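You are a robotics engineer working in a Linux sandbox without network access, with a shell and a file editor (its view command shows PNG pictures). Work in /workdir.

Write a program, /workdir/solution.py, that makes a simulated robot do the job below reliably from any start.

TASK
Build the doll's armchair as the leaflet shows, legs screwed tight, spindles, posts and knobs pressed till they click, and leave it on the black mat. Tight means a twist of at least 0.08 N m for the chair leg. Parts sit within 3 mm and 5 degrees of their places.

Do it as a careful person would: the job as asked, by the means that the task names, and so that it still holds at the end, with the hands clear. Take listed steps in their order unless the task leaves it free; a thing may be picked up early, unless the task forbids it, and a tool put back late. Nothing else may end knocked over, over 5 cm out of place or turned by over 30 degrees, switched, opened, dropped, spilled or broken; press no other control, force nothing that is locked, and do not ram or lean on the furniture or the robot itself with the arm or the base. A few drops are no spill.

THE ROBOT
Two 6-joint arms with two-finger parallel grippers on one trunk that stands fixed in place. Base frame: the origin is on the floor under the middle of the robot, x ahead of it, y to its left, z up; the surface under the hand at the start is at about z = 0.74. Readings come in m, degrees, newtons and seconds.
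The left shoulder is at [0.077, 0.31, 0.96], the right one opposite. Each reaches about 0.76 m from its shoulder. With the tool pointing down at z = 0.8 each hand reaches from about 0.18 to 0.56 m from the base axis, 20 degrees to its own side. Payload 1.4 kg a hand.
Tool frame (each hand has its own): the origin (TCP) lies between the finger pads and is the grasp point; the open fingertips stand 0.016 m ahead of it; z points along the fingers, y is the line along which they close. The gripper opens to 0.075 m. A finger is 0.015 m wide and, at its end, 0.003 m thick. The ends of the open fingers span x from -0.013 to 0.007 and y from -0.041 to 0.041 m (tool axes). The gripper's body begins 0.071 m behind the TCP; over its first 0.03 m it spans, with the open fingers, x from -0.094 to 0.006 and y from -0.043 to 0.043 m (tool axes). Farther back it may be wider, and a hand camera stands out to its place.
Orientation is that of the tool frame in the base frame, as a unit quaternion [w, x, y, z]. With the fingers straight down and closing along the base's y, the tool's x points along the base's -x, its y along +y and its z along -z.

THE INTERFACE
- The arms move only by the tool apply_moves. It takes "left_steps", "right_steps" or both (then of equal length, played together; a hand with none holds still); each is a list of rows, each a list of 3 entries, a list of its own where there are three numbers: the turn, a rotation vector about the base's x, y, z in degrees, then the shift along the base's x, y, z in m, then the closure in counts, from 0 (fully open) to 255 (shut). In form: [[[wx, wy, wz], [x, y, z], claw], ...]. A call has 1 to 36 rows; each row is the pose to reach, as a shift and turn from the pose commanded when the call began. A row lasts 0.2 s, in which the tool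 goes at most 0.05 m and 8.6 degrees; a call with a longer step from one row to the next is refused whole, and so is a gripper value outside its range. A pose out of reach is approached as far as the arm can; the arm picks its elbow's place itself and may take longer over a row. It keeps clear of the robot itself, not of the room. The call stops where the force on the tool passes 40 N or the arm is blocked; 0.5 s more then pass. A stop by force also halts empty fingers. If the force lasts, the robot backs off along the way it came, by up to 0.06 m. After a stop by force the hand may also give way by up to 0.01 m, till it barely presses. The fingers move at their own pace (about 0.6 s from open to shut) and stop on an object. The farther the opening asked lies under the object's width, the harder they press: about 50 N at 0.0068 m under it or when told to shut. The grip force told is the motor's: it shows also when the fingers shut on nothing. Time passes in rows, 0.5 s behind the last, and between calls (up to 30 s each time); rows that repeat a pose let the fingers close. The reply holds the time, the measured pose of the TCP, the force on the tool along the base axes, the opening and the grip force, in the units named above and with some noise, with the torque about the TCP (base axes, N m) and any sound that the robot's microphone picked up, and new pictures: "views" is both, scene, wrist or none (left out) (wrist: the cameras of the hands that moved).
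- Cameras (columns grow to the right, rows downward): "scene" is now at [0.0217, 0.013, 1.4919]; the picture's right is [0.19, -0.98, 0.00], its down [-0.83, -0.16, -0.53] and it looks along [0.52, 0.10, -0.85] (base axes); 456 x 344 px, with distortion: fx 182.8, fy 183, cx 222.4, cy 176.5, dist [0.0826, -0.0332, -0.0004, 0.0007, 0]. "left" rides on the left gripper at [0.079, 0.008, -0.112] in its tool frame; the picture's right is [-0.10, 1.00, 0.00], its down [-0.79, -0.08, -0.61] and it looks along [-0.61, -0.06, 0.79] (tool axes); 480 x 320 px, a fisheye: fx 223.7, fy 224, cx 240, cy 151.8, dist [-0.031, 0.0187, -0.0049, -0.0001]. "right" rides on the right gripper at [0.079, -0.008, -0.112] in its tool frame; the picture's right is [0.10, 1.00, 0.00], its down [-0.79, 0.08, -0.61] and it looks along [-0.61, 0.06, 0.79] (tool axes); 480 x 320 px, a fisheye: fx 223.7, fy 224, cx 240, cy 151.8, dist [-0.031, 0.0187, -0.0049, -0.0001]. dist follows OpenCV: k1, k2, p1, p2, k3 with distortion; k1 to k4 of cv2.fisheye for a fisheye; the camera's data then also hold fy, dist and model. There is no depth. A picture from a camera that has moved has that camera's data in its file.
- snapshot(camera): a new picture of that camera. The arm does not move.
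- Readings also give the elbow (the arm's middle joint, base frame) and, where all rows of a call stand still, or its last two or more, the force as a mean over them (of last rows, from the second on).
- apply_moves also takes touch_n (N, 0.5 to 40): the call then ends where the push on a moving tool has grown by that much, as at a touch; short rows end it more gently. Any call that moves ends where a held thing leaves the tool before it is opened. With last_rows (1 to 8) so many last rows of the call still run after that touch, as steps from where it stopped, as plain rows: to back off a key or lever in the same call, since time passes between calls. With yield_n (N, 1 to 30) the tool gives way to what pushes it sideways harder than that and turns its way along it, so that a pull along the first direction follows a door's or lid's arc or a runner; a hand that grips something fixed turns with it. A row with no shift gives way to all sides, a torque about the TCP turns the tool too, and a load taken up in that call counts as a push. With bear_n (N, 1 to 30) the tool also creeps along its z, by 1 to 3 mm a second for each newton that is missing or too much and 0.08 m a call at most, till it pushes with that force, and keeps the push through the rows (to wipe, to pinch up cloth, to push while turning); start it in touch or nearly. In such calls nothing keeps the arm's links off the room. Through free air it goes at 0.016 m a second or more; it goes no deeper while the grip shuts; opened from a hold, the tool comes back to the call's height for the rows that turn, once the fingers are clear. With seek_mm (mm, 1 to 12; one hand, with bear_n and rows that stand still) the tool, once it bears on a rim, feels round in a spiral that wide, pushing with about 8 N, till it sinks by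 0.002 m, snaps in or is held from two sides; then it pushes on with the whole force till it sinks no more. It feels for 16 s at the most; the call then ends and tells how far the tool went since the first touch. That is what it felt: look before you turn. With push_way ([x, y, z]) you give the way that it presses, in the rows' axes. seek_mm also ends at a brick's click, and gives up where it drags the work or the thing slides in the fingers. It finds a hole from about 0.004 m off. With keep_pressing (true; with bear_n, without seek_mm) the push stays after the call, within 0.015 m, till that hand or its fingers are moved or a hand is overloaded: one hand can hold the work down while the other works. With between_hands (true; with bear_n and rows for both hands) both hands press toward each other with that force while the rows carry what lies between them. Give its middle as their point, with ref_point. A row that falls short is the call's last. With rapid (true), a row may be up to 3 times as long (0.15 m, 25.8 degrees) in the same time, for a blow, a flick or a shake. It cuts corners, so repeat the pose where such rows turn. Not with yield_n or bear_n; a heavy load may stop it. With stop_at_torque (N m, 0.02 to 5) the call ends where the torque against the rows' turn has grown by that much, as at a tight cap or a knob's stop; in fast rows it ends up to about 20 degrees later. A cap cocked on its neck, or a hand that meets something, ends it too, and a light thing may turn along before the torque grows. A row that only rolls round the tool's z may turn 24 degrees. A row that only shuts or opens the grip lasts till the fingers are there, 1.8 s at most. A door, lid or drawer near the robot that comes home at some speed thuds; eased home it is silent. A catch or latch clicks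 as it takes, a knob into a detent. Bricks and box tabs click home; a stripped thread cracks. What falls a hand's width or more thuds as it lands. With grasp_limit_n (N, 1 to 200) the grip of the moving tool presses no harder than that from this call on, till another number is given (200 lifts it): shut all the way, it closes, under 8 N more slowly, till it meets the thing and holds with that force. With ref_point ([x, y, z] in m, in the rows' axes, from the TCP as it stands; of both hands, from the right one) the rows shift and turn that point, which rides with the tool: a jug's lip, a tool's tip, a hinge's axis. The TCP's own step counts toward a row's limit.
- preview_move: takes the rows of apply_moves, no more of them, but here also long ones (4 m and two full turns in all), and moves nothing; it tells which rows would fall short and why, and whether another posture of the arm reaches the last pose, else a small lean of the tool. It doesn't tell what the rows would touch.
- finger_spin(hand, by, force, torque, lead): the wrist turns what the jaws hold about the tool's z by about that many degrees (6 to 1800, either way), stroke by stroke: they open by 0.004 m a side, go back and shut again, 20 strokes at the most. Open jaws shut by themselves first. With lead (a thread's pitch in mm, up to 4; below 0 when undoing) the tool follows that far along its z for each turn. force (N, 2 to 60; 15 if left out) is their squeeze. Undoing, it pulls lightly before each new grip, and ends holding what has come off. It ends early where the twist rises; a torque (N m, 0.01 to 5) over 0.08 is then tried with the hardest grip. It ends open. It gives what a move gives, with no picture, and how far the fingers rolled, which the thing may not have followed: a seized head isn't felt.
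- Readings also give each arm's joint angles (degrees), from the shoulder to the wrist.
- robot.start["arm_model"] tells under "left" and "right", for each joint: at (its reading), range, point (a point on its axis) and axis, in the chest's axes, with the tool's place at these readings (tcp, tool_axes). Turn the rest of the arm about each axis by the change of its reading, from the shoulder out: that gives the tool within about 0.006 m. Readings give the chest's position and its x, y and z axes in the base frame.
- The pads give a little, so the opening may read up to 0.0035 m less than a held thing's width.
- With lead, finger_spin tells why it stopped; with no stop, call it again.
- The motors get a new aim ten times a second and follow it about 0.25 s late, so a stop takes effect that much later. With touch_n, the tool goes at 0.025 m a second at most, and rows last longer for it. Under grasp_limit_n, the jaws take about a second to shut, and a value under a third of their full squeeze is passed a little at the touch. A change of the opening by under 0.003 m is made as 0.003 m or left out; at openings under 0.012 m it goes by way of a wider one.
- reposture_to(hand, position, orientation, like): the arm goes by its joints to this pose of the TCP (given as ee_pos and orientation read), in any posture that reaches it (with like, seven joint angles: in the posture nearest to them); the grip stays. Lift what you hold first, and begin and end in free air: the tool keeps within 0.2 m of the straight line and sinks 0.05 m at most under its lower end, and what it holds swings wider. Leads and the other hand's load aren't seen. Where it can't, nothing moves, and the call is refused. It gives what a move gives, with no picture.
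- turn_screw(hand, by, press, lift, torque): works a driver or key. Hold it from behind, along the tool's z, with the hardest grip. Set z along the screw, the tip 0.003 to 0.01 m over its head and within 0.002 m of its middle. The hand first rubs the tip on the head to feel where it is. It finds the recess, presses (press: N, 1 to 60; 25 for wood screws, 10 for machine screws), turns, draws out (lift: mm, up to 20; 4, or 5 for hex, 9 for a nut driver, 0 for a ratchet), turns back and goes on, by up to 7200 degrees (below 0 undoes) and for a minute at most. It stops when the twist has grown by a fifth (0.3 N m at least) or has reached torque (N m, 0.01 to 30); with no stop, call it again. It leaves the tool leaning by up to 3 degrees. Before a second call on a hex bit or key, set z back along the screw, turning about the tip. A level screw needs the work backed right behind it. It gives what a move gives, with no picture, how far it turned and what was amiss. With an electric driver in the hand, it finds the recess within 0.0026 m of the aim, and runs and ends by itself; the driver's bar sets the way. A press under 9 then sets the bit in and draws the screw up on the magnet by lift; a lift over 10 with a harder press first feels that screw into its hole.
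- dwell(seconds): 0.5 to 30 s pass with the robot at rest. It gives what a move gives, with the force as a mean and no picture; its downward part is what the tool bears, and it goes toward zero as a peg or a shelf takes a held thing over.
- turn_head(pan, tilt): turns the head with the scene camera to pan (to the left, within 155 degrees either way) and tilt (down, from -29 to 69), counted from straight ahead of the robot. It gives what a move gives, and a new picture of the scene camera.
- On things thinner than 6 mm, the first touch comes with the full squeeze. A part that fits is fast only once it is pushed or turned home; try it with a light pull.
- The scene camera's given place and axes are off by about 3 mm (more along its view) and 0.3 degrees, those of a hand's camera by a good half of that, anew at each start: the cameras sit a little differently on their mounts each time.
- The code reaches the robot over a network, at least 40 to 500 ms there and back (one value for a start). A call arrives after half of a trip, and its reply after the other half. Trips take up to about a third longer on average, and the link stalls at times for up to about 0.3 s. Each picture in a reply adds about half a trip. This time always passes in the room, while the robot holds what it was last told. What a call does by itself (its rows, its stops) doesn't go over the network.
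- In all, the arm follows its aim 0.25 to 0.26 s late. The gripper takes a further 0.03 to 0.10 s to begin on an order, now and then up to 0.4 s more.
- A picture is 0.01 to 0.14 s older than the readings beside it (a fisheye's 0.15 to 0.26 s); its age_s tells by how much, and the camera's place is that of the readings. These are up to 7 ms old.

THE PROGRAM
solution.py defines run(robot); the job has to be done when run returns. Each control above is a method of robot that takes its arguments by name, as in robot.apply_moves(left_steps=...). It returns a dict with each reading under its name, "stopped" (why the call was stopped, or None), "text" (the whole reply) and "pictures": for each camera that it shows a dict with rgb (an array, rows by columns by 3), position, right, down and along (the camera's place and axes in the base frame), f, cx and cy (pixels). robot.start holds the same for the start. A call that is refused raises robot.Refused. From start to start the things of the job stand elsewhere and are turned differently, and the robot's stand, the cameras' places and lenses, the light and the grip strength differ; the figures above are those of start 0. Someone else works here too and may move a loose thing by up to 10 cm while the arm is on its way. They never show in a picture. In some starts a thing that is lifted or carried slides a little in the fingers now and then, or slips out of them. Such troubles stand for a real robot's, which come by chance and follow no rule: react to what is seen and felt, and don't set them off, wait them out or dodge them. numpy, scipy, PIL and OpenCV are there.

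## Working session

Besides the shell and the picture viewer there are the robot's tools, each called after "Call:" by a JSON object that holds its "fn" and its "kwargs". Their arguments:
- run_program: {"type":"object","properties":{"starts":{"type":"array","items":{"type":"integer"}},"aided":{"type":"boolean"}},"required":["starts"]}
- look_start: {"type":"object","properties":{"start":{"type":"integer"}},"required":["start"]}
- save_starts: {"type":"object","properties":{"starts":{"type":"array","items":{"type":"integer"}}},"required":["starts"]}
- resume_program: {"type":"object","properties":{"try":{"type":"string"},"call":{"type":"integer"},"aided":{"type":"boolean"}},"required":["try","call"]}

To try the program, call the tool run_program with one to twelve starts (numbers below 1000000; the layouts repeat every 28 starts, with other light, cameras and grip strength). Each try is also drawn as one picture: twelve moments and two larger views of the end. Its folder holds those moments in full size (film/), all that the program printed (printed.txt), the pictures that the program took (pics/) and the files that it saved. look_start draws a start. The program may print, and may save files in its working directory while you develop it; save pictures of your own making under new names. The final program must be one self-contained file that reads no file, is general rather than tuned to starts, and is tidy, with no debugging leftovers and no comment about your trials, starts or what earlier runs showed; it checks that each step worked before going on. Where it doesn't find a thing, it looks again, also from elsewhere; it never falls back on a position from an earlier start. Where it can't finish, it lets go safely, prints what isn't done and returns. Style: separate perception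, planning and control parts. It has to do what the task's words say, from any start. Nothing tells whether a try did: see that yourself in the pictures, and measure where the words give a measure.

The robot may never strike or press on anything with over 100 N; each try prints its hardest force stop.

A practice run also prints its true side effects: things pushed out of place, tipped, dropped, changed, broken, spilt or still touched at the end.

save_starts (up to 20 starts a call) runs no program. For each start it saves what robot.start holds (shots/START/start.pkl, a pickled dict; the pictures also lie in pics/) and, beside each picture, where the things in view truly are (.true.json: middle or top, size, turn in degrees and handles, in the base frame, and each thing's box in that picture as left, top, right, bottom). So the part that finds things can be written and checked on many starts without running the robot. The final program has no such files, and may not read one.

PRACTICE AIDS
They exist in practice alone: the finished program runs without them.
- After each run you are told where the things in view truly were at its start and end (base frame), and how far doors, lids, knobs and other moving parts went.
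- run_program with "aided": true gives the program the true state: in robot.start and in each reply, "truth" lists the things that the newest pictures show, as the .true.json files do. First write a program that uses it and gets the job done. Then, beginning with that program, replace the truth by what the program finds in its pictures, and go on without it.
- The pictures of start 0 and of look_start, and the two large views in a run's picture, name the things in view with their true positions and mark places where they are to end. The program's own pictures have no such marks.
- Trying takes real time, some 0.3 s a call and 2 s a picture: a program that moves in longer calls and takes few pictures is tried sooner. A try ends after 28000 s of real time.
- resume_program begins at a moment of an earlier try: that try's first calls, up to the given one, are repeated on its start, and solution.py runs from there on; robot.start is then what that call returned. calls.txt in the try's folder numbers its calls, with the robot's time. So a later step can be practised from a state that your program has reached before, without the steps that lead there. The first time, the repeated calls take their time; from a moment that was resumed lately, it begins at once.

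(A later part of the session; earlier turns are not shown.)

```bash
cd /workdir && cat src/g_control.py
```

```text
# ======================================================================================
# Control: driving soft joints with friction to true poses.
# ======================================================================================

STIFFNESS = np.radians(vec(80, 80, 80, 10, 10, 10))
FRICTION = vec(0.35, 0.55, 0.75, 0.65, 0.6, 0.55)
FULL_OPENING = 0.075
FULL_SQUEEZE = 200


def claw_for(width):
    return int(np.interp(width, (0, 0.019, 0.0461, FULL_OPENING), (255, 190, 100, 0)))


def wind_up(linkage, q, force, point):
    """How many degrees the joints must be aimed past their place to exert a force at a point given in the tool's axes."""
    lever = linkage.tool(q)[:3, :3] @ point
    return linkage.jacobian(q).T @ np.r_[np.cross(lever, force), force] / STIFFNESS


class Servo:
    """Keeps track of what one arm was told, and aims its joints past their places by what friction takes."""

    def __init__(self, hand):
        self.hand, self.claw, self.trail = hand, 0, []
        self.squeeze, self.settings = FULL_SQUEEZE, {}
        self.bias, self.friction = np.zeros(6), FRICTION.copy()
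        self.forget()

    def load(self, q):
        """The wind-up for the force that the hand is to exert."""
        return np.zeros(6) if self.push is None else wind_up(self.hand.linkage, q, *self.push)

    def aims(self, path):
        """Joint aims for a path of joint vectors."""
        q, lag, out = self.hand.q, self.aim - self.hand.q - self.load(self.hand.q), []
        for step in path:
            lag = np.clip(lag + 5 * (step - q), self.bias - self.friction, self.bias + self.friction)
            out.append(step + lag + self.load(step))
            q = step
        return out

    def correction(self, goal, joints):
        """An aim that brings the chosen joints to the goal and leaves the others stuck."""
        q = self.hand.q
        way = np.sign(goal - q) * joints
        lag = self.aim - q - self.load(q) - self.bias
        lag = np.where(way == 0, lag, way * np.maximum(way * lag, 0.8 * self.friction))
        return q + (goal - q) * joints + lag + self.bias + self.load(q)

    def learn(self, way):
        """After a free move: how far the joints that moved this way stayed behind their aims."""
        lag = self.aim - self.hand.q - self.load(self.hand.q)
        miss = (lag - self.bias - way * self.friction) * np.abs(way)
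        if not self.sure:
            self.aim = self.sent = self.aim - miss
            self.sure = bool(np.abs(way).sum() >= 4)
        elif np.abs(miss).max() < 2:
            self.bias += 0.15 * miss
            self.friction = np.clip(self.friction + 0.08 * miss * way, 0.5 * FRICTION, 2 * FRICTION)

    def forget(self, reached=None):
        """The robot changed the aim by itself: to where the arm is, or to the last of so many rows that were in reach."""
        self.aim = self.sent = self.hand.q + self.bias if reached is None or self.push is None else self.trail[reached]
        self.queue, self.push, self.sure = [], None, False

    def enqueue(self, aims):
        self.queue += [(np.clip(aim, JOINT_LIMITS[:, 0] + 0.5, JOINT_LIMITS[:, 1] - 0.5), self.claw) for aim in aims]
        self.aim = self.queue[-1][0]

    def rows(self):
        """Rows for as much of the queue as one call takes."""
        base = last = self.hand.linkage.tool(self.sent)
        rows, self.trail = [], [self.sent]
        while self.queue and len(rows) < 36:
            aim, claw = self.queue[0]
            T = self.hand.linkage.tool(aim)
            rotvec = rotvec_of(T[:3, :3] @ base[:3, :3].T)
            if length(rotvec) > 150:
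                break
            if gap(last, T)[0] > 0.048 or length(rotvec - (rows[-1][0] if rows else 0)) > 8.4:
                self.queue.insert(0, ((self.sent + aim) / 2, claw))
                continue
            rows.append([rotvec.tolist(), (origin(T) - origin(base)).tolist(), claw])
            self.sent, last = self.queue.pop(0)[0], T
            self.trail.append(self.sent)
        return rows


def paced(hand, corners, step):
    """Joint vectors along straight ways through the corners, about step metres or a row's turn apart, easing in and out."""
    corners = np.vstack([hand.q, *corners])
    tools = hand.linkage.tool(corners)
    spans = np.maximum(np.linalg.norm(np.radians(np.diff(corners, axis=0)) * JOINT_LEVERS, axis=1) / step,
                       [gap(*pair)[1] / 7.3 + 1e-6 for pair in zip(tools, tools[1:])])
    marks = np.r_[0, np.cumsum(spans)]
    count = math.ceil(marks[-1]) + 2
    lengths = np.minimum(1, np.minimum(np.arange(count) + 1, count - np.arange(count)) / 3)
    along = np.cumsum(lengths) / lengths.sum() * marks[-1]
    return list(np.stack([np.interp(along, marks, column) for column in corners.T], 1))


class Rig:
    """The robot's controls, in terms of true poses."""

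    def __init__(self, robot, world):
        self.robot, self.world = robot, world
        self.servos = {hand: Servo(hand) for hand in world.hands}
        self.clicked = False

    def call(self, control, **arguments):
        try:
            reply = getattr(self.robot, control)(**arguments)
        except self.robot.Refused as refusal:
            for servo in self.servos.values():
                servo.forget()
            raise Stuck(f"{control} was refused: {refusal}") from refusal
        if "left_ee_pos" in reply:
            for hand in self.world.hands:
                hand.read(reply)
        self.clicked |= "click" in reply["text"] or "snap" in reply["text"].replace("snapshot", "")
        return reply

    def play(self, hand, aims, later=False):
        """Send joint aims, now or along with the next ones. Tells why the robot stopped, if it did."""
        servo = self.servos[hand]
        servo.enqueue(aims)
        while servo.queue and not later:
            reply = self.call("apply_moves", **{hand.side + "_steps": servo.rows()}, **servo.settings)
            servo.settings = {}
            if reply["stopped"]:
                servo.forget()
                return reply["stopped"]
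            if short := re.search(r"out of reach.*?row (\d+).*", reply["text"]):
                servo.forget(int(short[1]) - 1)
                hand.wariness += 0.005 * ("robot's body" in short[0])
                return short[0]
        return None

    def sweep(self, hand, corners, step, free=True):
        path, servo = paced(hand, corners, step), self.servos[hand]
        stopped = self.play(hand, servo.aims(path))
        if free and not stopped:
            last = path[-1] - path[max(len(path) - 4, 0)]
            servo.learn(np.sign(last) * (np.abs(last) > 0.5))
        return stopped

    def glide(self, hand, *poses, step=0.012, free=True):
        """Move the tool on straight lines through these poses."""
        corners, last = [], hand.T
        for T in poses:
            distance, angle = gap(last, T)
            count = int(max(distance / 0.015, angle / 5)) + 1
            corners += [blend(last, T, (i + 1) / count) for i in range(count)]
            last = T
        corners = hand.joints_for(np.array(corners))
        free_play = leeway(corners)
        if free_play[-1] < -3 or (free_play < -3).sum() > 2:
            raise Stuck(f"a straight move is out of the {hand.side} hand's reach")
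        return self.sweep(hand, np.clip(corners[free_play >= -3], *JOINT_LIMITS.T), step, free)

    def travel(self, hand, T, step=0.04):
        """Take the tool to a pose by a free way."""
        goal = hand.joints_for(T)
        if leeway(goal) < 0:
            raise Stuck(f"a pose is out of the {hand.side} hand's reach")
        stopped = self.sweep(hand, Space(self.world, hand).route(goal), step)
        miss = length(np.radians(goal - hand.q) * JOINT_LEVERS)
        if stopped or miss < 0.012:
            return stopped
        if miss > 0.025:
            self.servos[hand].forget()
        return self.sweep(hand, [goal], step)

    def settle(self, hand, T, points=((0, 0, 0.01),), within=0.0006, slack=0.002, tries=5):
        """Nudge the joints until points of the tool are level with where this pose has them, and about as high."""
        servo = self.servos[hand]
        for _ in range(tries):
            miss = carry(T, points) - carry(hand.T, points)
            if np.abs(miss[:, :2]).max() < within and np.abs(miss[:, 2]).max() < slack and gap(T, hand.T)[1] < 1.0:
                return True
            goal = hand.joints_for(T)
            if leeway(goal) < 0:
                return False
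            joints = np.abs(np.radians(goal - hand.q)) * JOINT_LEVERS > within / 3
            if self.play(hand, [servo.correction(goal, joints)] * 2):
                return False
        return False

    def exert(self, hand, force=None, point=None, rows=2, later=False):
        """Wind the joints up so that the hand exerts a force at a point that rides with it; with no force, relax."""
        servo = self.servos[hand]
        relaxed = servo.aim - servo.load(hand.q)
        if force is None:
            relaxed = np.clip(relaxed, hand.q + servo.bias - servo.friction, hand.q + servo.bias + servo.friction)
        servo.push = None if force is None else (vec(force), carry(inverse(hand.T), point))
        return self.play(hand, list(np.linspace(servo.aim, relaxed + servo.load(hand.q), rows + 1)[1:]), later)

    @staticmethod
    def aim_for(hand, force, point):
        """The pose at which a hand is aimed while it exerts a force at a point."""
        return hand.linkage.tool(hand.q + wind_up(hand.linkage, hand.q, force, carry(inverse(hand.T), point))) @ hand.error_at(hand.q)

    def set_opening(self, hand, width, later=False):
        servo = self.servos[hand]
        servo.claw = claw_for(width)
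        return self.play(hand, [servo.aim] * 2, later)

    def shut(self, hand, squeeze=FULL_SQUEEZE, later=False):
        servo = self.servos[hand]
        if squeeze != servo.squeeze:
            servo.squeeze, servo.settings = squeeze, {"grasp_limit_n": squeeze}
        return self.set_opening(hand, 0.0, later)

    def pictures(self, *cameras):
        return {name: self.call("snapshot", camera=name)["pictures"][name] for name in cameras}
```

```bash
cd /workdir && cat src/h1_skills.py src/h2_finding.py
```

```text
# ======================================================================================
# Control: looking, travelling, taking hold and setting down.
# ======================================================================================

EMPTY_WIDTH = 0.003
LIGHT_SQUEEZE = 9
SURE = 0.5


class Lost(Stuck):
    """A part is not where it should be."""

    def __init__(self, part):
        super().__init__(f"the {part.name} is not where it should be")
        self.part = part


def parking(hand):
    return tool_pose((0.22, 0.47 * hand.linkage.sign, 1.03), 30 * hand.linkage.sign, 30)


class Skills:
    def __init__(self, rig):
        self.rig, self.world, self.chair = rig, rig.world, rig.world.chair

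    def look(self, cameras, *parts, least=FOUND):
        for part in self.world.track(self.rig.pictures(*cameras), parts, least):
            raise Lost(part)

    def eyes(self, hand, point):
        """A hand's camera, and the other's if that sees the point."""
        return [eye.side for eye in self.world.hands if eye is hand or eye.sees(point)]

    @staticmethod
    def check(hand, stopped):
        if hand.held and hand.width < EMPTY_WIDTH:
            raise Lost(hand.held)
        if stopped:
            raise (NoWay if "other arm" in stopped else Stuck)(f"the {hand.side} hand was stopped: {stopped}")

    def glide(self, hand, *poses, step=0.008, free=True):
        self.check(hand, self.rig.glide(hand, *poses, step=step, free=free))

    def travel(self, hand, T):
        """Take a hand to a pose by a free way. If there is none, the other hand is parked first."""
        other = self.world.other(hand)
        try:
            self.check(hand, self.rig.travel(hand, T))
        except NoWay:
            if other.held:
                raise
            self.check(other, self.rig.travel(other, parking(other)))
            self.check(hand, self.rig.travel(hand, T))

    def park(self, hand):
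        if gap(hand.T, parking(hand))[0] > 0.03:
            self.travel(hand, parking(hand))

    def make_way(self, hand, tools):
        """Park the other hand if it is near where this one is to go."""
        other = self.world.other(hand)
        space = Space(self.world, other)
        space.obstacles, space.floor = [thing for T in tools for thing in hand.body_at(T, FULL_OPENING)], []
        if space.clearance(other.q[None])[0] < 0.02:
            self.park(other)

    def post_watcher(self, hand, point, tools):
        """Bring the other hand's camera to where it sees a point from across this hand's line of sight, if there is such a place."""
        other = self.world.other(hand)
        bodies = [thing for T in tools for thing in hand.body_at(T, hand.width + 2 * RELEASE_GAP)]
        T = viewpoint(self.world, other, point, bodies + hand.things, across=point - hand.camera.position, part=hand.held)
        if T is not None:
            with contextlib.suppress(NoWay):
                self.travel(other, T)

    def take(self, hand, grip, part, gap=FINGER_GAP):
        """Bring the open fingers round a part, correcting the way by what the hand's camera sees, and shut them."""
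        def tool(distance):
            return part.T @ grip.pose @ shift(z=-distance)

        self.make_way(hand, stations(tool(0), LIFT))
        if hand.width > grip.width + 2 * gap + 0.004:
            self.rig.set_opening(hand, grip.width + 2 * gap)
        self.travel(hand, tool(BACK_OFF))
        self.rig.set_opening(hand, grip.width + 2 * gap)
        self.look([hand.side], part)
        self.glide(hand, tool(0.6 * BACK_OFF))
        self.look([hand.side], part, least=SURE if part.state == "loose" else FOUND)
        if gap < FINGER_GAP:
            self.rig.settle(hand, tool(0.6 * BACK_OFF), within=0.001, tries=3)
        self.glide(hand, tool(0.6 * BACK_OFF), tool(0))
        self.rig.settle(hand, tool(0), within=0.0015, slack=0.0015, tries=3)
        self.rig.shut(hand, FULL_SQUEEZE if grip.square else LIGHT_SQUEEZE)
        self.check_grip(hand, grip, part)
        part.taken_from, part.grip = part.T, grip
        part.attach(hand)
        part.local = shift(y=-carry(part.local, origin(grip.pose))[1]) @ part.local
        part.state, hand.held = "held", part
        part.doubt = 2 * part.drift() if grip.square else part.doubt_on_bench(tilt=3, yaw=15, xy=0.004, z=0.001)

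    @staticmethod
    def check_grip(hand, grip, part):
        if not (-0.005 if grip.square else -0.55 * grip.width) < hand.width - grip.width < 0.003 + 0.003 * (not grip.square):
            raise Lost(part)

    def take_as_planned(self, part, move):
        part.local = part.local @ inverse(part.T) @ move.source.pose
        self.take(move.hand, move.grip, part, move.source.gap)

    def pick_up(self, part, move):
        self.take_as_planned(part, move)
        self.glide(move.hand, shift(z=LIFT) @ move.hand.T, free=False)

    def release(self, part, gap, parent=None):
        """Open the fingers. The part stays where it is: on the bench, or on the chair."""
        hand = part.parent
        part.attach(parent)
        part.state, hand.held = "mounted" if parent else "loose", None
        part.doubt = 2 * part.drift()
        self.rig.set_opening(hand, hand.width + 2 * gap + 0.002)

    def withdraw(self, hand):
        T = Space(self.world, hand).withdrawal(hand.T)
        if T is not None:
            self.glide(hand, T, free=False)

    def leave(self, part, place, gap=FINGER_GAP):
        """Let go of a part that has landed, and take it to lie as it does at a place close by."""
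        self.release(part, gap)
        part.local = shift(*(part.middle - carry(place, part.shapes[0].centre))[:2]) @ place

    def put_down(self, part, place):
        hand = part.parent
        self.make_way(hand, stations(place @ inverse(part.local), LIFT))
        self.travel(hand, shift(z=LIFT) @ place @ inverse(part.local))
        self.world.track(self.rig.pictures(hand.side), [part] * part.grip.square)
        self.rig.settle(hand, shift(z=LIFT) @ place @ inverse(part.local), within=0.002, tries=3)
        self.glide(hand, shift(z=0.005) @ place @ inverse(part.local))
        self.glide(hand, shift(z=-0.001) @ place @ inverse(part.local), step=0.004, free=False)
        self.leave(part, place)
        self.withdraw(hand)


# ======================================================================================
# Control: searching for the workplace and for the parts.
# ======================================================================================

RECOGNISED = 0.66
HEAD_POSES = [(0, 55), (-15, 62), (15, 48)]


class Finder(Skills):
    def scene_view(self):
        return self.world.view("scene", self.rig.pictures("scene")["scene"])

    def survey(self):
        """Find the workplace, how the cameras sit on the hands, and how far off the hands' readings are."""
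        world, rig = self.world, self.rig
        for hand in world.hands:
            rig.sweep(hand, [hand.joints_for(parking(hand))], 0.04)
        heads = iter(HEAD_POSES)
        while not world.survey(rig.pictures("scene")["scene"]):
            pan, tilt = next(heads, (None, None))
            if pan is None:
                raise Stuck("the workplace is not found")
            rig.call("turn_head", pan=pan, tilt=tilt)
        self.spot_chair()
        middle = world.station.position
        for hand in world.hands:
            for opening in (FULL_OPENING, 0.025):
                rig.set_opening(hand, opening)
                world.calibrate(hand, rig.pictures(hand.side)[hand.side])
            side = hand.linkage.sign
            for T in (tool_pose((middle[0] - 0.1, middle[1] + 0.15 * side, 0.97), -15 * side, 15),
                      tool_pose((middle[0] - 0.08, middle[1] + 0.03 * side, 0.9), -30 * side, 25)):
                self.travel(hand, T)
                self.look([hand.side])
            self.park(hand)

    def recognise(self, part, view, guesses):
        """Whether a view shows a part, and no other of the same wood, about one of these poses. If not, the old belief stays."""
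        belief, least = (part.state, part.parent, part.local, part.doubt), RECOGNISED
        alike = {other.name: other for other in self.world.parts
                 if other.state == "unseen" and other.name != part.name and other.shapes[0].material == part.shapes[0].material}
        for other in alike.values() if guesses else []:
            part.state = "unseen"
            rivals = self.world.candidates(other, view, carry(guesses[0], part.shapes[0].centre), 0.03)[:1]
            least = max(least, self.world.identify(other, view, rivals) if rivals else 0)
            other.state = "unseen"
        if guesses and self.world.identify(part, view, guesses) > least:
            return True
        part.state, part.parent, part.local, part.doubt = belief
        return False

    def spot_chair(self):
        """Search for the chair without moving a hand. Tells whether it was found."""
        pictures = self.rig.pictures("scene", *[hand.side for hand in self.world.hands if hand.sees(self.chair.middle, 0.45)])
        self.world.track(pictures)
        return self.world.locate_chair([self.world.view(name, picture) for name, picture in pictures.items()])

    def peer(self, point, distance, across=None, part=None):
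        """Bring a free hand's camera to where it sees a point well. Gives that hand, or None."""
        for hand in sorted(self.world.hands, key=lambda hand: length(point - hand.linkage.foot)):
            T = None if hand.held else viewpoint(self.world, hand, point, None, distance, across, part)
            if T is not None:
                with contextlib.suppress(NoWay):
                    self.travel(hand, T)
                    return hand
        return None

    def close_view(self, point, distance, across=None, part=None):
        hand = self.peer(point, distance, across, part)
        if hand is None:
            return None
        pictures = self.rig.pictures(hand.side)
        self.world.track(pictures)
        return self.world.view(hand.side, pictures[hand.side])

    def inspect(self, part, guess):
        """Look closely at where a part seems to lie, until it is seen from its side. Tells whether it is there."""
        shape, seen = part.shapes[0], False
        for _ in range(3):
            point = carry(guess, shape.centre)
            view = self.close_view(point, 0.13 + shape.radius, guess[:3, :3] @ part.lengthwise, part)
            if view is None or not self.recognise(part, view, self.world.candidates(part, view, point, 0.04)[:1]):
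                break
            guess, seen = part.T, True
            if abs(unit(point - view.position) @ guess[:3, :3] @ part.lengthwise) < 0.55:
                break
        return seen

    def views_of_bench(self, part):
        """Ever more views to search for a part in: from the head, and then from the hands, until all of the bench is shown.

        The hands look first at what is hidden from the head, and near where the part was last or where its like lie.
        """
        alike = [other.position for other in self.world.parts if other.name == part.name and other.state == "loose"]
        near = part.middle if part.taken_from is not None else alike[0] if alike else self.world.station.position
        for hand in self.world.hands:
            if not hand.held:
                self.park(hand)
        view, spots = self.scene_view(), self.world.bench_spots()
        spots = spots[np.argsort(np.linalg.norm((spots - near)[:, :2], axis=1) + 0.35 * view.bares(spots - (0, 0, 0.005), self.world.scene(view)))]
        yield view
        while len(spots):
            view, distances = self.close_view(spots[0], 0.22), np.linalg.norm(spots - spots[0], axis=1)
            if view is None:
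                spots = spots[distances > 0.04]
                continue
            shown = view.bares(spots - (0, 0, 0.005), self.world.scene(view)) & (np.linalg.norm(spots - view.position, axis=1) < 0.38)
            spots = spots[~shown & (distances > 0.02)]
            yield view

    def search(self, part, views):
        """Inspect the places where some views seem to show a part. Tells whether it was found."""
        tried = []
        for view in views:
            for guess in self.world.candidates(part, view)[:3]:
                point = carry(guess, part.shapes[0].centre)
                if sum(length(point - other) < 0.015 for other in tried) < 2:
                    tried.append(point)
                    if self.inspect(part, guess):
                        return True
        return False

    def find(self, part):
        if not self.search(part, self.views_of_bench(part)):
            raise Stuck(f"the {part.name} is not found")

    def find_chair(self):
        """Search for the chair, and make sure from close by of how it lies."""
        if self.spot_chair() or any(self.world.locate_chair([view]) for view in self.views_of_bench(self.chair)):
            self.peer(self.chair.middle, 0.26, part=self.chair)
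            if self.spot_chair():
                return
        raise Stuck("the chair is not found")

    def find_loose_parts(self, thoroughly=False):
        """Look for the parts that have not been seen, and for those that have gone from where they lay."""
        for hand in self.world.hands:
            self.park(hand)
        view = self.scene_view()
        for part in sorted(self.world.parts[1:], key=lambda part: -np.ptp(part.shapes[0].probes[:, :3], axis=0).prod()):
            if part.state == "loose" and self.world.is_gone(part, view):
                part.state, part.taken_from = "unseen", part.T
            if part.state == "unseen" and not self.search(part, [view]) and (thoroughly or part.name != "knob"):
                self.search(part, self.views_of_bench(part))

    def find_in_hand(self, part):
        """Find how a part has slid and swung between the fingers."""
        hand = part.parent
        self.post_watcher(hand, part.middle, [])
        pictures = self.rig.pictures(*self.eyes(hand, part.middle))
        self.world.find_between_pads(part, pictures, (0, 15, -15, 30, -30, 50, -50, 75, -75), (0, 0.01, -0.01))

    def is_in_place(self, part):
        """Whether a part that was missed in its rack or on the chair is there after all, seen from another side."""
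        nearest = min(self.world.hands, key=lambda hand: length(hand.position - part.middle))
        hand = self.peer(part.middle, 0.2, part.middle - nearest.camera.position, part)
        parts = [part, self.chair] if part.state == "mounted" else [part]
        return hand is not None and part not in self.world.track(self.rig.pictures(hand.side), parts)

    def find_again(self, part):
        if part.state == "held":
            self.find_in_hand(part)
        elif part is self.chair:
            self.find_chair()
        elif not (self.inspect(part, part.T) if part.state == "loose" else part.state != "unseen" and self.is_in_place(part)):
            part.attach(None)
            part.state, part.turned, part.done, part.taken_from = "unseen", 0.0, False, part.T
            self.find(part)
```

```bash
cd /workdir && cat src/h3_fitting.py src/i_job.py
```

```text
# ======================================================================================
# Control: fitting parts, screwing legs and turning the chair over.
# ======================================================================================

DOWN = vec(0, 0, -1)
STROKE_OPENING = 0.040
THREAD_PITCH = 0.001
THREAD_LENGTH = 0.003
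SURELY_FREE = 1020
CHAIR_WEIGHT = 3.3
CLICKING = ("spindle", "tall post", "short post", "knob")
PRESS_STRIDE = 0.015
HARDEST_PUSH = 33


class Fitter(Skills):
    def tool_for(self, part, home, height):
        """The pose of the tool with which a held part is so high above its home, which is given in the chair's axes."""
        return self.chair.T @ home @ shift(z=height) @ inverse(part.local)

    def height_of(self, part, home):
        return carry(inverse(self.chair.T @ home) @ part.T, part.pins)[:, 2].max()

    def home_of(self, part, seating):
        """The pose of a part when it is home. It keeps the way that it faces as far as its symmetry allows."""
        facing, step = heading((inverse(self.chair.T @ seating.pose) @ part.T)[:3, 0]), SYMMETRY[part.name]
        return seating.pose @ turn(z=step * round(facing / step) if step else facing)

    def watch(self, part):
        """Bring a held part and the chair up to date."""
        self.look(self.eyes(part.parent, part.position), part, self.chair)

    def present(self, part, move, seating):
        """Hold a part just above the place where it meets the chair, in sight of the other hand's camera."""
        hand, home, mouth = move.hand, inverse(self.chair.T) @ move.target.pose, seating.mouths[0]
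        tools = [self.tool_for(part, home, height) for height in (mouth + 0.02, mouth / 2, 0)]
        self.make_way(hand, tools)
        self.travel(hand, tools[0])
        self.post_watcher(hand, origin(move.target.pose @ shift(z=seating.mouths[:2].mean())), tools)
        part.doubt = widen(part.doubt, 3 * part.drift())
        self.watch(part)
        if leeway(hand.joints_for(np.array([self.tool_for(part, home, height) for height in (mouth, 0)]))).min() < 1:
            raise Stuck(f"the {part.name} cannot be fitted in this grip")
        self.rig.clicked, part.pressed = False, 0
        self.glide(hand, self.tool_for(part, home, mouth + 0.02), self.tool_for(part, home, mouth + 0.005))

    def scrub(self, part, home, mouth):
        """Rub a part round in a widening spiral on the rim that it has landed on, pressing lightly."""
        hand, twist = part.parent, 1.2 * (len(part.pins) > 1)
        spiral = [turn(z=angle) @ shift(0.0006 + angle / 600000) @ turn(z=twist * math.sin(angle / 130) - angle)
                  for angle in range(0, 1081, 45)]
        self.rig.exert(hand, 2.5 * DOWN, part.position, later=True)
        self.glide(hand, *[self.tool_for(part, home @ offset, mouth - 0.002) for offset in spiral],
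                   self.tool_for(part, home, mouth - 0.005), step=0.002, free=False)
        self.rig.exert(hand, later=True)

    def engage(self, part, home, mouth):
        """Lower a part past a height at which it may catch. If it lands on the rim, scrub; if that fails, lift it and aim anew."""
        hand = part.parent
        for _ in range(5):
            if self.height_of(part, home) > mouth + 0.008:
                self.glide(hand, self.tool_for(part, home, mouth + 0.005), step=0.006, free=False)
            self.watch(part)
            if self.height_of(part, home) > mouth:
                self.rig.settle(hand, self.tool_for(part, home, mouth + 0.003), carry(part.local, part.pins), within=0.0007, tries=4)
            self.glide(hand, self.tool_for(part, home, mouth - 0.007), step=0.003, free=False)
            if self.height_of(part, home) > mouth - 0.003:
                self.scrub(part, home, mouth)
            if self.height_of(part, home) < mouth - 0.003:
                return
            self.glide(hand, self.tool_for(part, home, mouth + 0.004), step=0.004, free=False)
            part.doubt = widen(part.doubt, 2 * part.drift())
        raise Stuck(f"the {part.name} does not find its place")

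    def press(self, part, home):
        """Push harder and harder, until the part has clicked or, if it is one that does not click, is down."""
        hand, clicks, stopped = part.parent, part.name in CLICKING, None
        aims = [self.rig.aim_for(hand, force * DOWN, part.middle) for force in ((8, 20, 32) if clicks else (8,))]
        self.make_way(hand, aims)
        step = min(4, 8 * PRESS_STRIDE / gap(hand.T, aims[0])[0])
        for force in np.arange(step, 45 if clicks else 9, step):
            if stopped or length(hand.force) > HARDEST_PUSH or (self.rig.clicked if clicks else self.height_of(part, home) < 0.0007):
                break
            stopped = self.rig.exert(hand, force * DOWN, part.middle, rows=5)
        part.pressed += length(hand.force) > 0.8 * HARDEST_PUSH
        self.check(hand, self.rig.exert(hand, rows=6))
        part.done = clicks and self.rig.clicked

    def insert(self, part, seating):
        """Take a held part down to its home from wherever it is on the way there, and let go of it."""
        hand, home = part.parent, self.home_of(part, seating)
        for mouth in seating.mouths:
            if self.height_of(part, home) > mouth - 0.003:
                self.engage(part, home, mouth)
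        self.glide(hand, self.tool_for(part, home, 0.001 if part.name == "leg" else -0.001), step=0.004, free=False)
        if part.name != "leg":
            self.press(part, home)
        if part.name in CLICKING and not part.done:
            part.doubt = widen(part.doubt, 3 * part.drift())
            self.watch(part)
            if self.height_of(part, home) > seating.mouths[0] - 0.003:
                raise Stuck(f"the {part.name} is not in its hole")
        self.release(part, FINGER_GAP if part.name == "leg" else RELEASE_GAP, self.chair)
        part.local = home
        self.withdraw(hand)
        if part.name != "leg" and not part.done:
            self.verify(part, home, hand)

    def verify(self, part, home, hand):
        """Make sure by sight that a part is home which has not clicked: it has no click, or it has twice taken the hardest push."""
        part.doubt = spread(tilt=2, yaw=1, xy=0.0007, z=0.003)
        self.look(self.eyes(hand, part.position), part, self.chair)
        distance, angle = gap(part.local, home)
        if part.name in CLICKING and part.pressed < 2 or distance > 0.002 or angle > 3:
            raise Stuck(f"the {part.name} is not home")
        part.local, part.done = home, True

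    def screw(self, leg, seating):
        """Turn a leg stroke by stroke, until it is so tight that it drags the seat round while it is pressed down."""
        def follow_thread():
            leg.local = seating.pose @ shift(z=max(THREAD_LENGTH - THREAD_PITCH * leg.turned / 360, 0))

        def tools(*angles):
            follow_thread()
            return [pose(leg.position, facing) @ turn(z=first - angle) @ grip.pose for angle in angles]

        def arc(start, end, free=False):
            self.glide(hand, *tools(*np.linspace(start, end, int(abs(end - start) / 10) + 2)[1:]), step=0.022, free=free)

        def drags_seat(angle):
            """Go on with a stroke in small steps. Gives the angle reached, and whether the seat has come along."""
            self.look([hand.side], self.chair)
            before = heading(self.chair.T[:3, 0])
            while angle < span - 6:
                step = min(12, span - angle)
                arc(angle, angle + step)
                angle, leg.turned = angle + step, leg.turned + step
                self.chair.local = turn_about(leg.position, DOWN * step / 3) @ self.chair.local
                self.chair.doubt = widen(self.chair.doubt, seen_from(inverse(leg.local), spread(yaw=5)))
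                self.look([hand.side], self.chair)
                if wrap(before - heading(self.chair.T[:3, 0])) > 4:
                    return angle, True
            return angle, False

        follow_thread()
        (hand, grip, first, span), facing = plan_strokes(self.world, leg), leg.T[:3, :3]
        self.make_way(hand, tools(*np.linspace(0, span, 5)))
        self.rig.set_opening(hand, STROKE_OPENING, later=True)
        entry = Space(self.world, hand, STROKE_OPENING).withdrawal(*tools(span / 2))
        if entry is None:
            raise Stuck("no way to a leg")
        entry = inverse(*tools(span / 2)) @ entry
        self.travel(hand, tools(span / 2)[0] @ entry)
        self.look([hand.side], leg, self.chair)
        self.glide(hand, tools(span / 2)[0] @ entry, *tools(*np.linspace(span / 2, 0, 10)), step=0.014)
        while leg.turned < 2 * SURELY_FREE:
            self.look([hand.side], self.chair)
            self.rig.settle(hand, *tools(0), within=0.0012, tries=3)
            angle = min(span, max(SURELY_FREE - leg.turned, 0))
            leg.turned += angle
            self.rig.shut(hand, later=True)
            self.rig.exert(hand, DOWN * (2 if angle == span else 5), leg.position, later=True)
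            arc(0, angle)
            self.check_grip(hand, grip, leg)
            if angle < span:
                angle, leg.done = drags_seat(angle)
            self.rig.exert(hand, later=True)
            self.rig.set_opening(hand, STROKE_OPENING, later=not leg.done)
            if leg.done:
                return self.withdraw(hand)
            arc(angle, 0, free=True)
        raise Stuck("a leg does not get tight")

    def tumble(self, turnover, landing):
        """Take the chair, carry it along a path with its weight borne, and land it."""
        hand, grip, path = turnover.hand, turnover.grip, turnover.path

        def bear(*poses, step=0.012):
            tools = np.array(poses) @ inverse(self.chair.local)
            if leeway(hand.rough_joints(tools)).min() < 1:
                tools = np.array(poses) @ grip.pose
            self.glide(hand, *tools, step=step, free=False)

        self.make_way(hand, path[::3] @ grip.pose)
        self.take(hand, grip, self.chair)
        self.rig.exert(hand, -CHAIR_WEIGHT * DOWN, carry(self.chair.T, CHAIR_MIDDLE), rows=4, later=True)
        for poses in ([shift(z=HOVER) @ self.chair.T], path[1:5], path[5:9], [*path[9:-1], shift(z=HOVER) @ landing]):
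            bear(*poses)
            self.chair.doubt = widen(self.chair.doubt, 2 * self.chair.drift())
            pictures = self.rig.pictures(hand.side, "scene")
            if self.world.track(pictures, [self.chair]):
                self.world.find_between_pads(self.chair, pictures, (0, 15, -15), (0, 0.012, -0.012, 0.024, -0.024))
        bear(shift(z=-0.002) @ landing, step=0.004)
        self.rig.exert(hand, rows=3)

    def carry_by_leg(self, turnover):
        """Move the chair, or lay it on its side. It lands first right under the leg that is held, so that nothing twists that leg loose."""
        hand, end = turnover.hand, turnover.path[-1]
        held, axis = origin(end @ turnover.grip.pose), end[:3, 2]
        self.tumble(turnover, turn_about(held, 1.5 * axis * np.sign(np.cross(axis, origin(end) - held)[2])) @ end)
        self.leave(self.chair, end)
        self.withdraw(hand)
        self.chair.doubt = self.chair.doubt_on_bench(tilt=2, yaw=3, xy=0.004, z=0.001)
        self.look([hand.side, "scene"], self.chair)

    def stand_up(self, turnover):
        """Stand the chair on two feet, and let it down on the others with the lower finger."""
        hand, end, side = turnover.hand, turnover.path[-1], lying_side(self.chair)
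        self.tumble(turnover, end)
        self.leave(self.chair, end, (FORK_OPENING - turnover.grip.width) / 2)
        self.chair.local, way = lowering(self.chair.T, hand.T, side, turnover.tipped)
        self.glide(hand, *way, step=0.006, free=False)
        self.chair.doubt = self.chair.doubt_on_bench(tilt=0.3, yaw=3, xy=0.005, z=0.001)
        self.withdraw(hand)
        self.look([hand.side, "scene"], self.chair)


# ======================================================================================
# The job.
# ======================================================================================

ATTEMPTS = 6


class Job:
    def __init__(self, rig):
        self.rig, self.world, self.chair = rig, rig.world, rig.world.chair
        self.finder, self.fitter = Finder(rig), Fitter(rig)

    def persist(self, step, *arguments):
        """Do a step. After any trouble, sort things out and go on with it."""
        trouble = None
        for hand in self.world.hands:
            hand.shunned, hand.wariness = [], 0.0
        for part in self.world.parts:
            part.elusive = False
        for _ in range(ATTEMPTS):
            try:
                if trouble:
                    self.recover(trouble)
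                return step(*arguments)
            except (Stuck, ValueError) as error:
                print("Trouble:", error)
                trouble = error
        raise Stuck(str(trouble))

    def recover(self, trouble):
        """Get the empty hands clear, and find again what has gone astray."""
        lost = [trouble.part] if isinstance(trouble, Lost) else []
        for hand in self.world.hands:
            hand.shunned.append(hand.q)
            self.rig.exert(hand)
            if hand.held is self.chair or hand.held and hand.width < EMPTY_WIDTH:
                lost.append(hand.held)
                self.let_go(hand)
            elif not hand.held and self.rig.servos[hand].claw == claw_for(0):
                self.rig.set_opening(hand, max(hand.width + 2 * FINGER_GAP, 0.03))
        places = {part: part.middle for part in lost}
        if self.chair in lost:
            self.finder.spot_chair()
        for hand in self.world.hands:
            if not hand.held and Space(self.world, hand).clearance(hand.q[None])[0] < ROUTE_MARGIN:
                self.fitter.withdraw(hand)
        for part, place in places.items():
            self.finder.find_again(part)
            part.elusive = length(part.middle - place) < 0.004

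    def let_go(self, hand):
        """Open a hand where what it holds cannot fall: on the chair, on the mat, or where it was taken from."""
        part = hand.held
        if any(part is self.world.occupant(seating) for seating in LEG_SEATINGS + sum(UPPER_SEATINGS, [])):
            self.fitter.release(part, RELEASE_GAP, self.chair)
        elif hand.width < EMPTY_WIDTH:
            self.fitter.release(part, 2 * FINGER_GAP)
        elif part is self.chair:
            landed = hovering(self.world, pose(rotation=part.T[:3, :3]), carry(part.T, CHAIR_MIDDLE))
            with contextlib.suppress(Stuck):
                self.fitter.glide(hand, landed @ inverse(part.local), step=0.004, free=False)
            self.fitter.release(part, 2 * FINGER_GAP)
        else:
            self.fitter.put_down(part, part.taken_from)

    def site(self, seating):
        return Site(self.chair.T @ seating.pose, seating.mouths[0] + 0.02, RELEASE_GAP)

    def choose(self, name):
        """The part of a kind to take next."""
        spares = [part for part in self.world.parts if part.name == name and part.state != "mounted"]
        return min(spares, key=lambda part: (("held", "loose", "racked", "unseen").index(part.state),
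                                             abs(part.position[1] - self.chair.position[1])))

    def set_down(self, part, place):
        self.fitter.put_down(part, place)
        self.finder.find_again(part)

    def bring(self, part, seating):
        """Get a part into a hand that can fit it, by way of the bench if that needs a new grip."""
        if part.state == "unseen":
            self.finder.find(part)
        for _ in range(8):
            move = plan_carry(self.world, part, self.site(seating))
            if part.state != "held":
                self.fitter.pick_up(part, move)
            elif move.last:
                return move
            else:
                self.set_down(part, move.target.pose)
        raise Stuck(f"no good grip on the {part.name}")

    def mount(self, seating):
        """Fit a part to a place on the chair. If one is on its way there already, go on with that."""
        part = self.world.occupant(seating)
        if part is None:
            part = self.choose(seating.name)
            self.fitter.present(part, self.bring(part, seating), seating)
        elif part.state == "mounted" and part.name != "leg" and not part.done:
            self.fitter.take_as_planned(part, plan_carry(self.world, part, self.site(seating)))
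        if part.state == "held":
            self.fitter.insert(part, seating)
        if part.name == "leg" and not part.done:
            self.fitter.screw(part, seating)

    def open_places(self, seatings):
        return [seating for seating in seatings if not getattr(self.world.occupant(seating), "done", False)]

    def mount_all(self, seatings):
        """Fill some places of one kind, working towards the side that the parts come from."""
        while places := self.open_places(seatings):
            foot = self.world.hand_for(places[0].name).linkage.foot
            self.persist(self.mount, max(places, key=lambda seating: length(origin(self.chair.T @ seating.pose) - foot)))

    def clear_ground(self):
        """Move the loose parts that the chair would hem in."""
        for part in sorted(self.world.parts[1:], key=lambda part: part.state != "held"):
            if part.state == "loose" and (move := plan_clearing(self.world, part)):
                self.fitter.pick_up(part, move)
            if part.state == "held":
                move = plan_clearing(self.world, part)
                self.set_down(part, move.target.pose if move else part.taken_from)

    def stand_chair(self, is_done):
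        for _ in range(5):
            if is_done():
                return
            turnover = plan_turnover(self.world)
            if turnover.tipped:
                self.fitter.stand_up(turnover)
            else:
                self.fitter.carry_by_leg(turnover)
        raise Stuck("the chair cannot be stood on the mat")

    def get_ready(self):
        self.finder.survey()
        self.persist(self.finder.find_chair)
        self.try_to(self.finder.find_loose_parts)

    def try_to(self, step, *arguments):
        """Do a step that only makes the later ones easier."""
        try:
            self.persist(step, *arguments)
        except Stuck:
            self.clear_away()

    def assemble(self):
        self.try_to(self.clear_ground)
        self.mount_all(LEG_SEATINGS)
        self.try_to(self.finder.find_loose_parts, True)
        self.try_to(self.clear_ground)
        self.persist(self.stand_chair, lambda: self.chair.T[2, 2] > 0.9)
        self.try_to(self.stand_chair, self.world.stands_on_mat)
        for seatings in UPPER_SEATINGS:
            self.mount_all(seatings)
        self.clear_away()
        self.persist(self.fitter.look, ["scene"], self.chair)

    def clear_away(self):
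        """Let go of everything and park the hands."""
        for hand in self.world.hands:
            with contextlib.suppress(Stuck):
                self.rig.exert(hand)
                if hand.held:
                    self.let_go(hand)
            with contextlib.suppress(Stuck):
                if self.rig.servos[hand].claw == claw_for(0) and not hand.held:
                    self.rig.set_opening(hand, hand.width + 2 * FINGER_GAP)
                if Space(self.world, hand).clearance(hand.q[None])[0] < ROUTE_MARGIN:
                    self.fitter.withdraw(hand)
                self.fitter.park(hand)

    def left_undone(self):
        undone = [f"{len(places)} x {places[0].name}" for seatings in [LEG_SEATINGS] + UPPER_SEATINGS
                  if (places := self.open_places(seatings))]
        return undone + ["standing the chair on the mat"] * (not self.world.stands_on_mat())


def run(robot):
    job = Job(Rig(robot, World(robot.start)))
    try:
        job.get_ready()
        job.assemble()
    except Stuck as trouble:
        print("Giving up:", trouble)
    finally:
        job.clear_away()
    undone = job.left_undone()
    print("Not done: " + ", ".join(undone) if undone else "The chair is built and stands on the mat.")
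```

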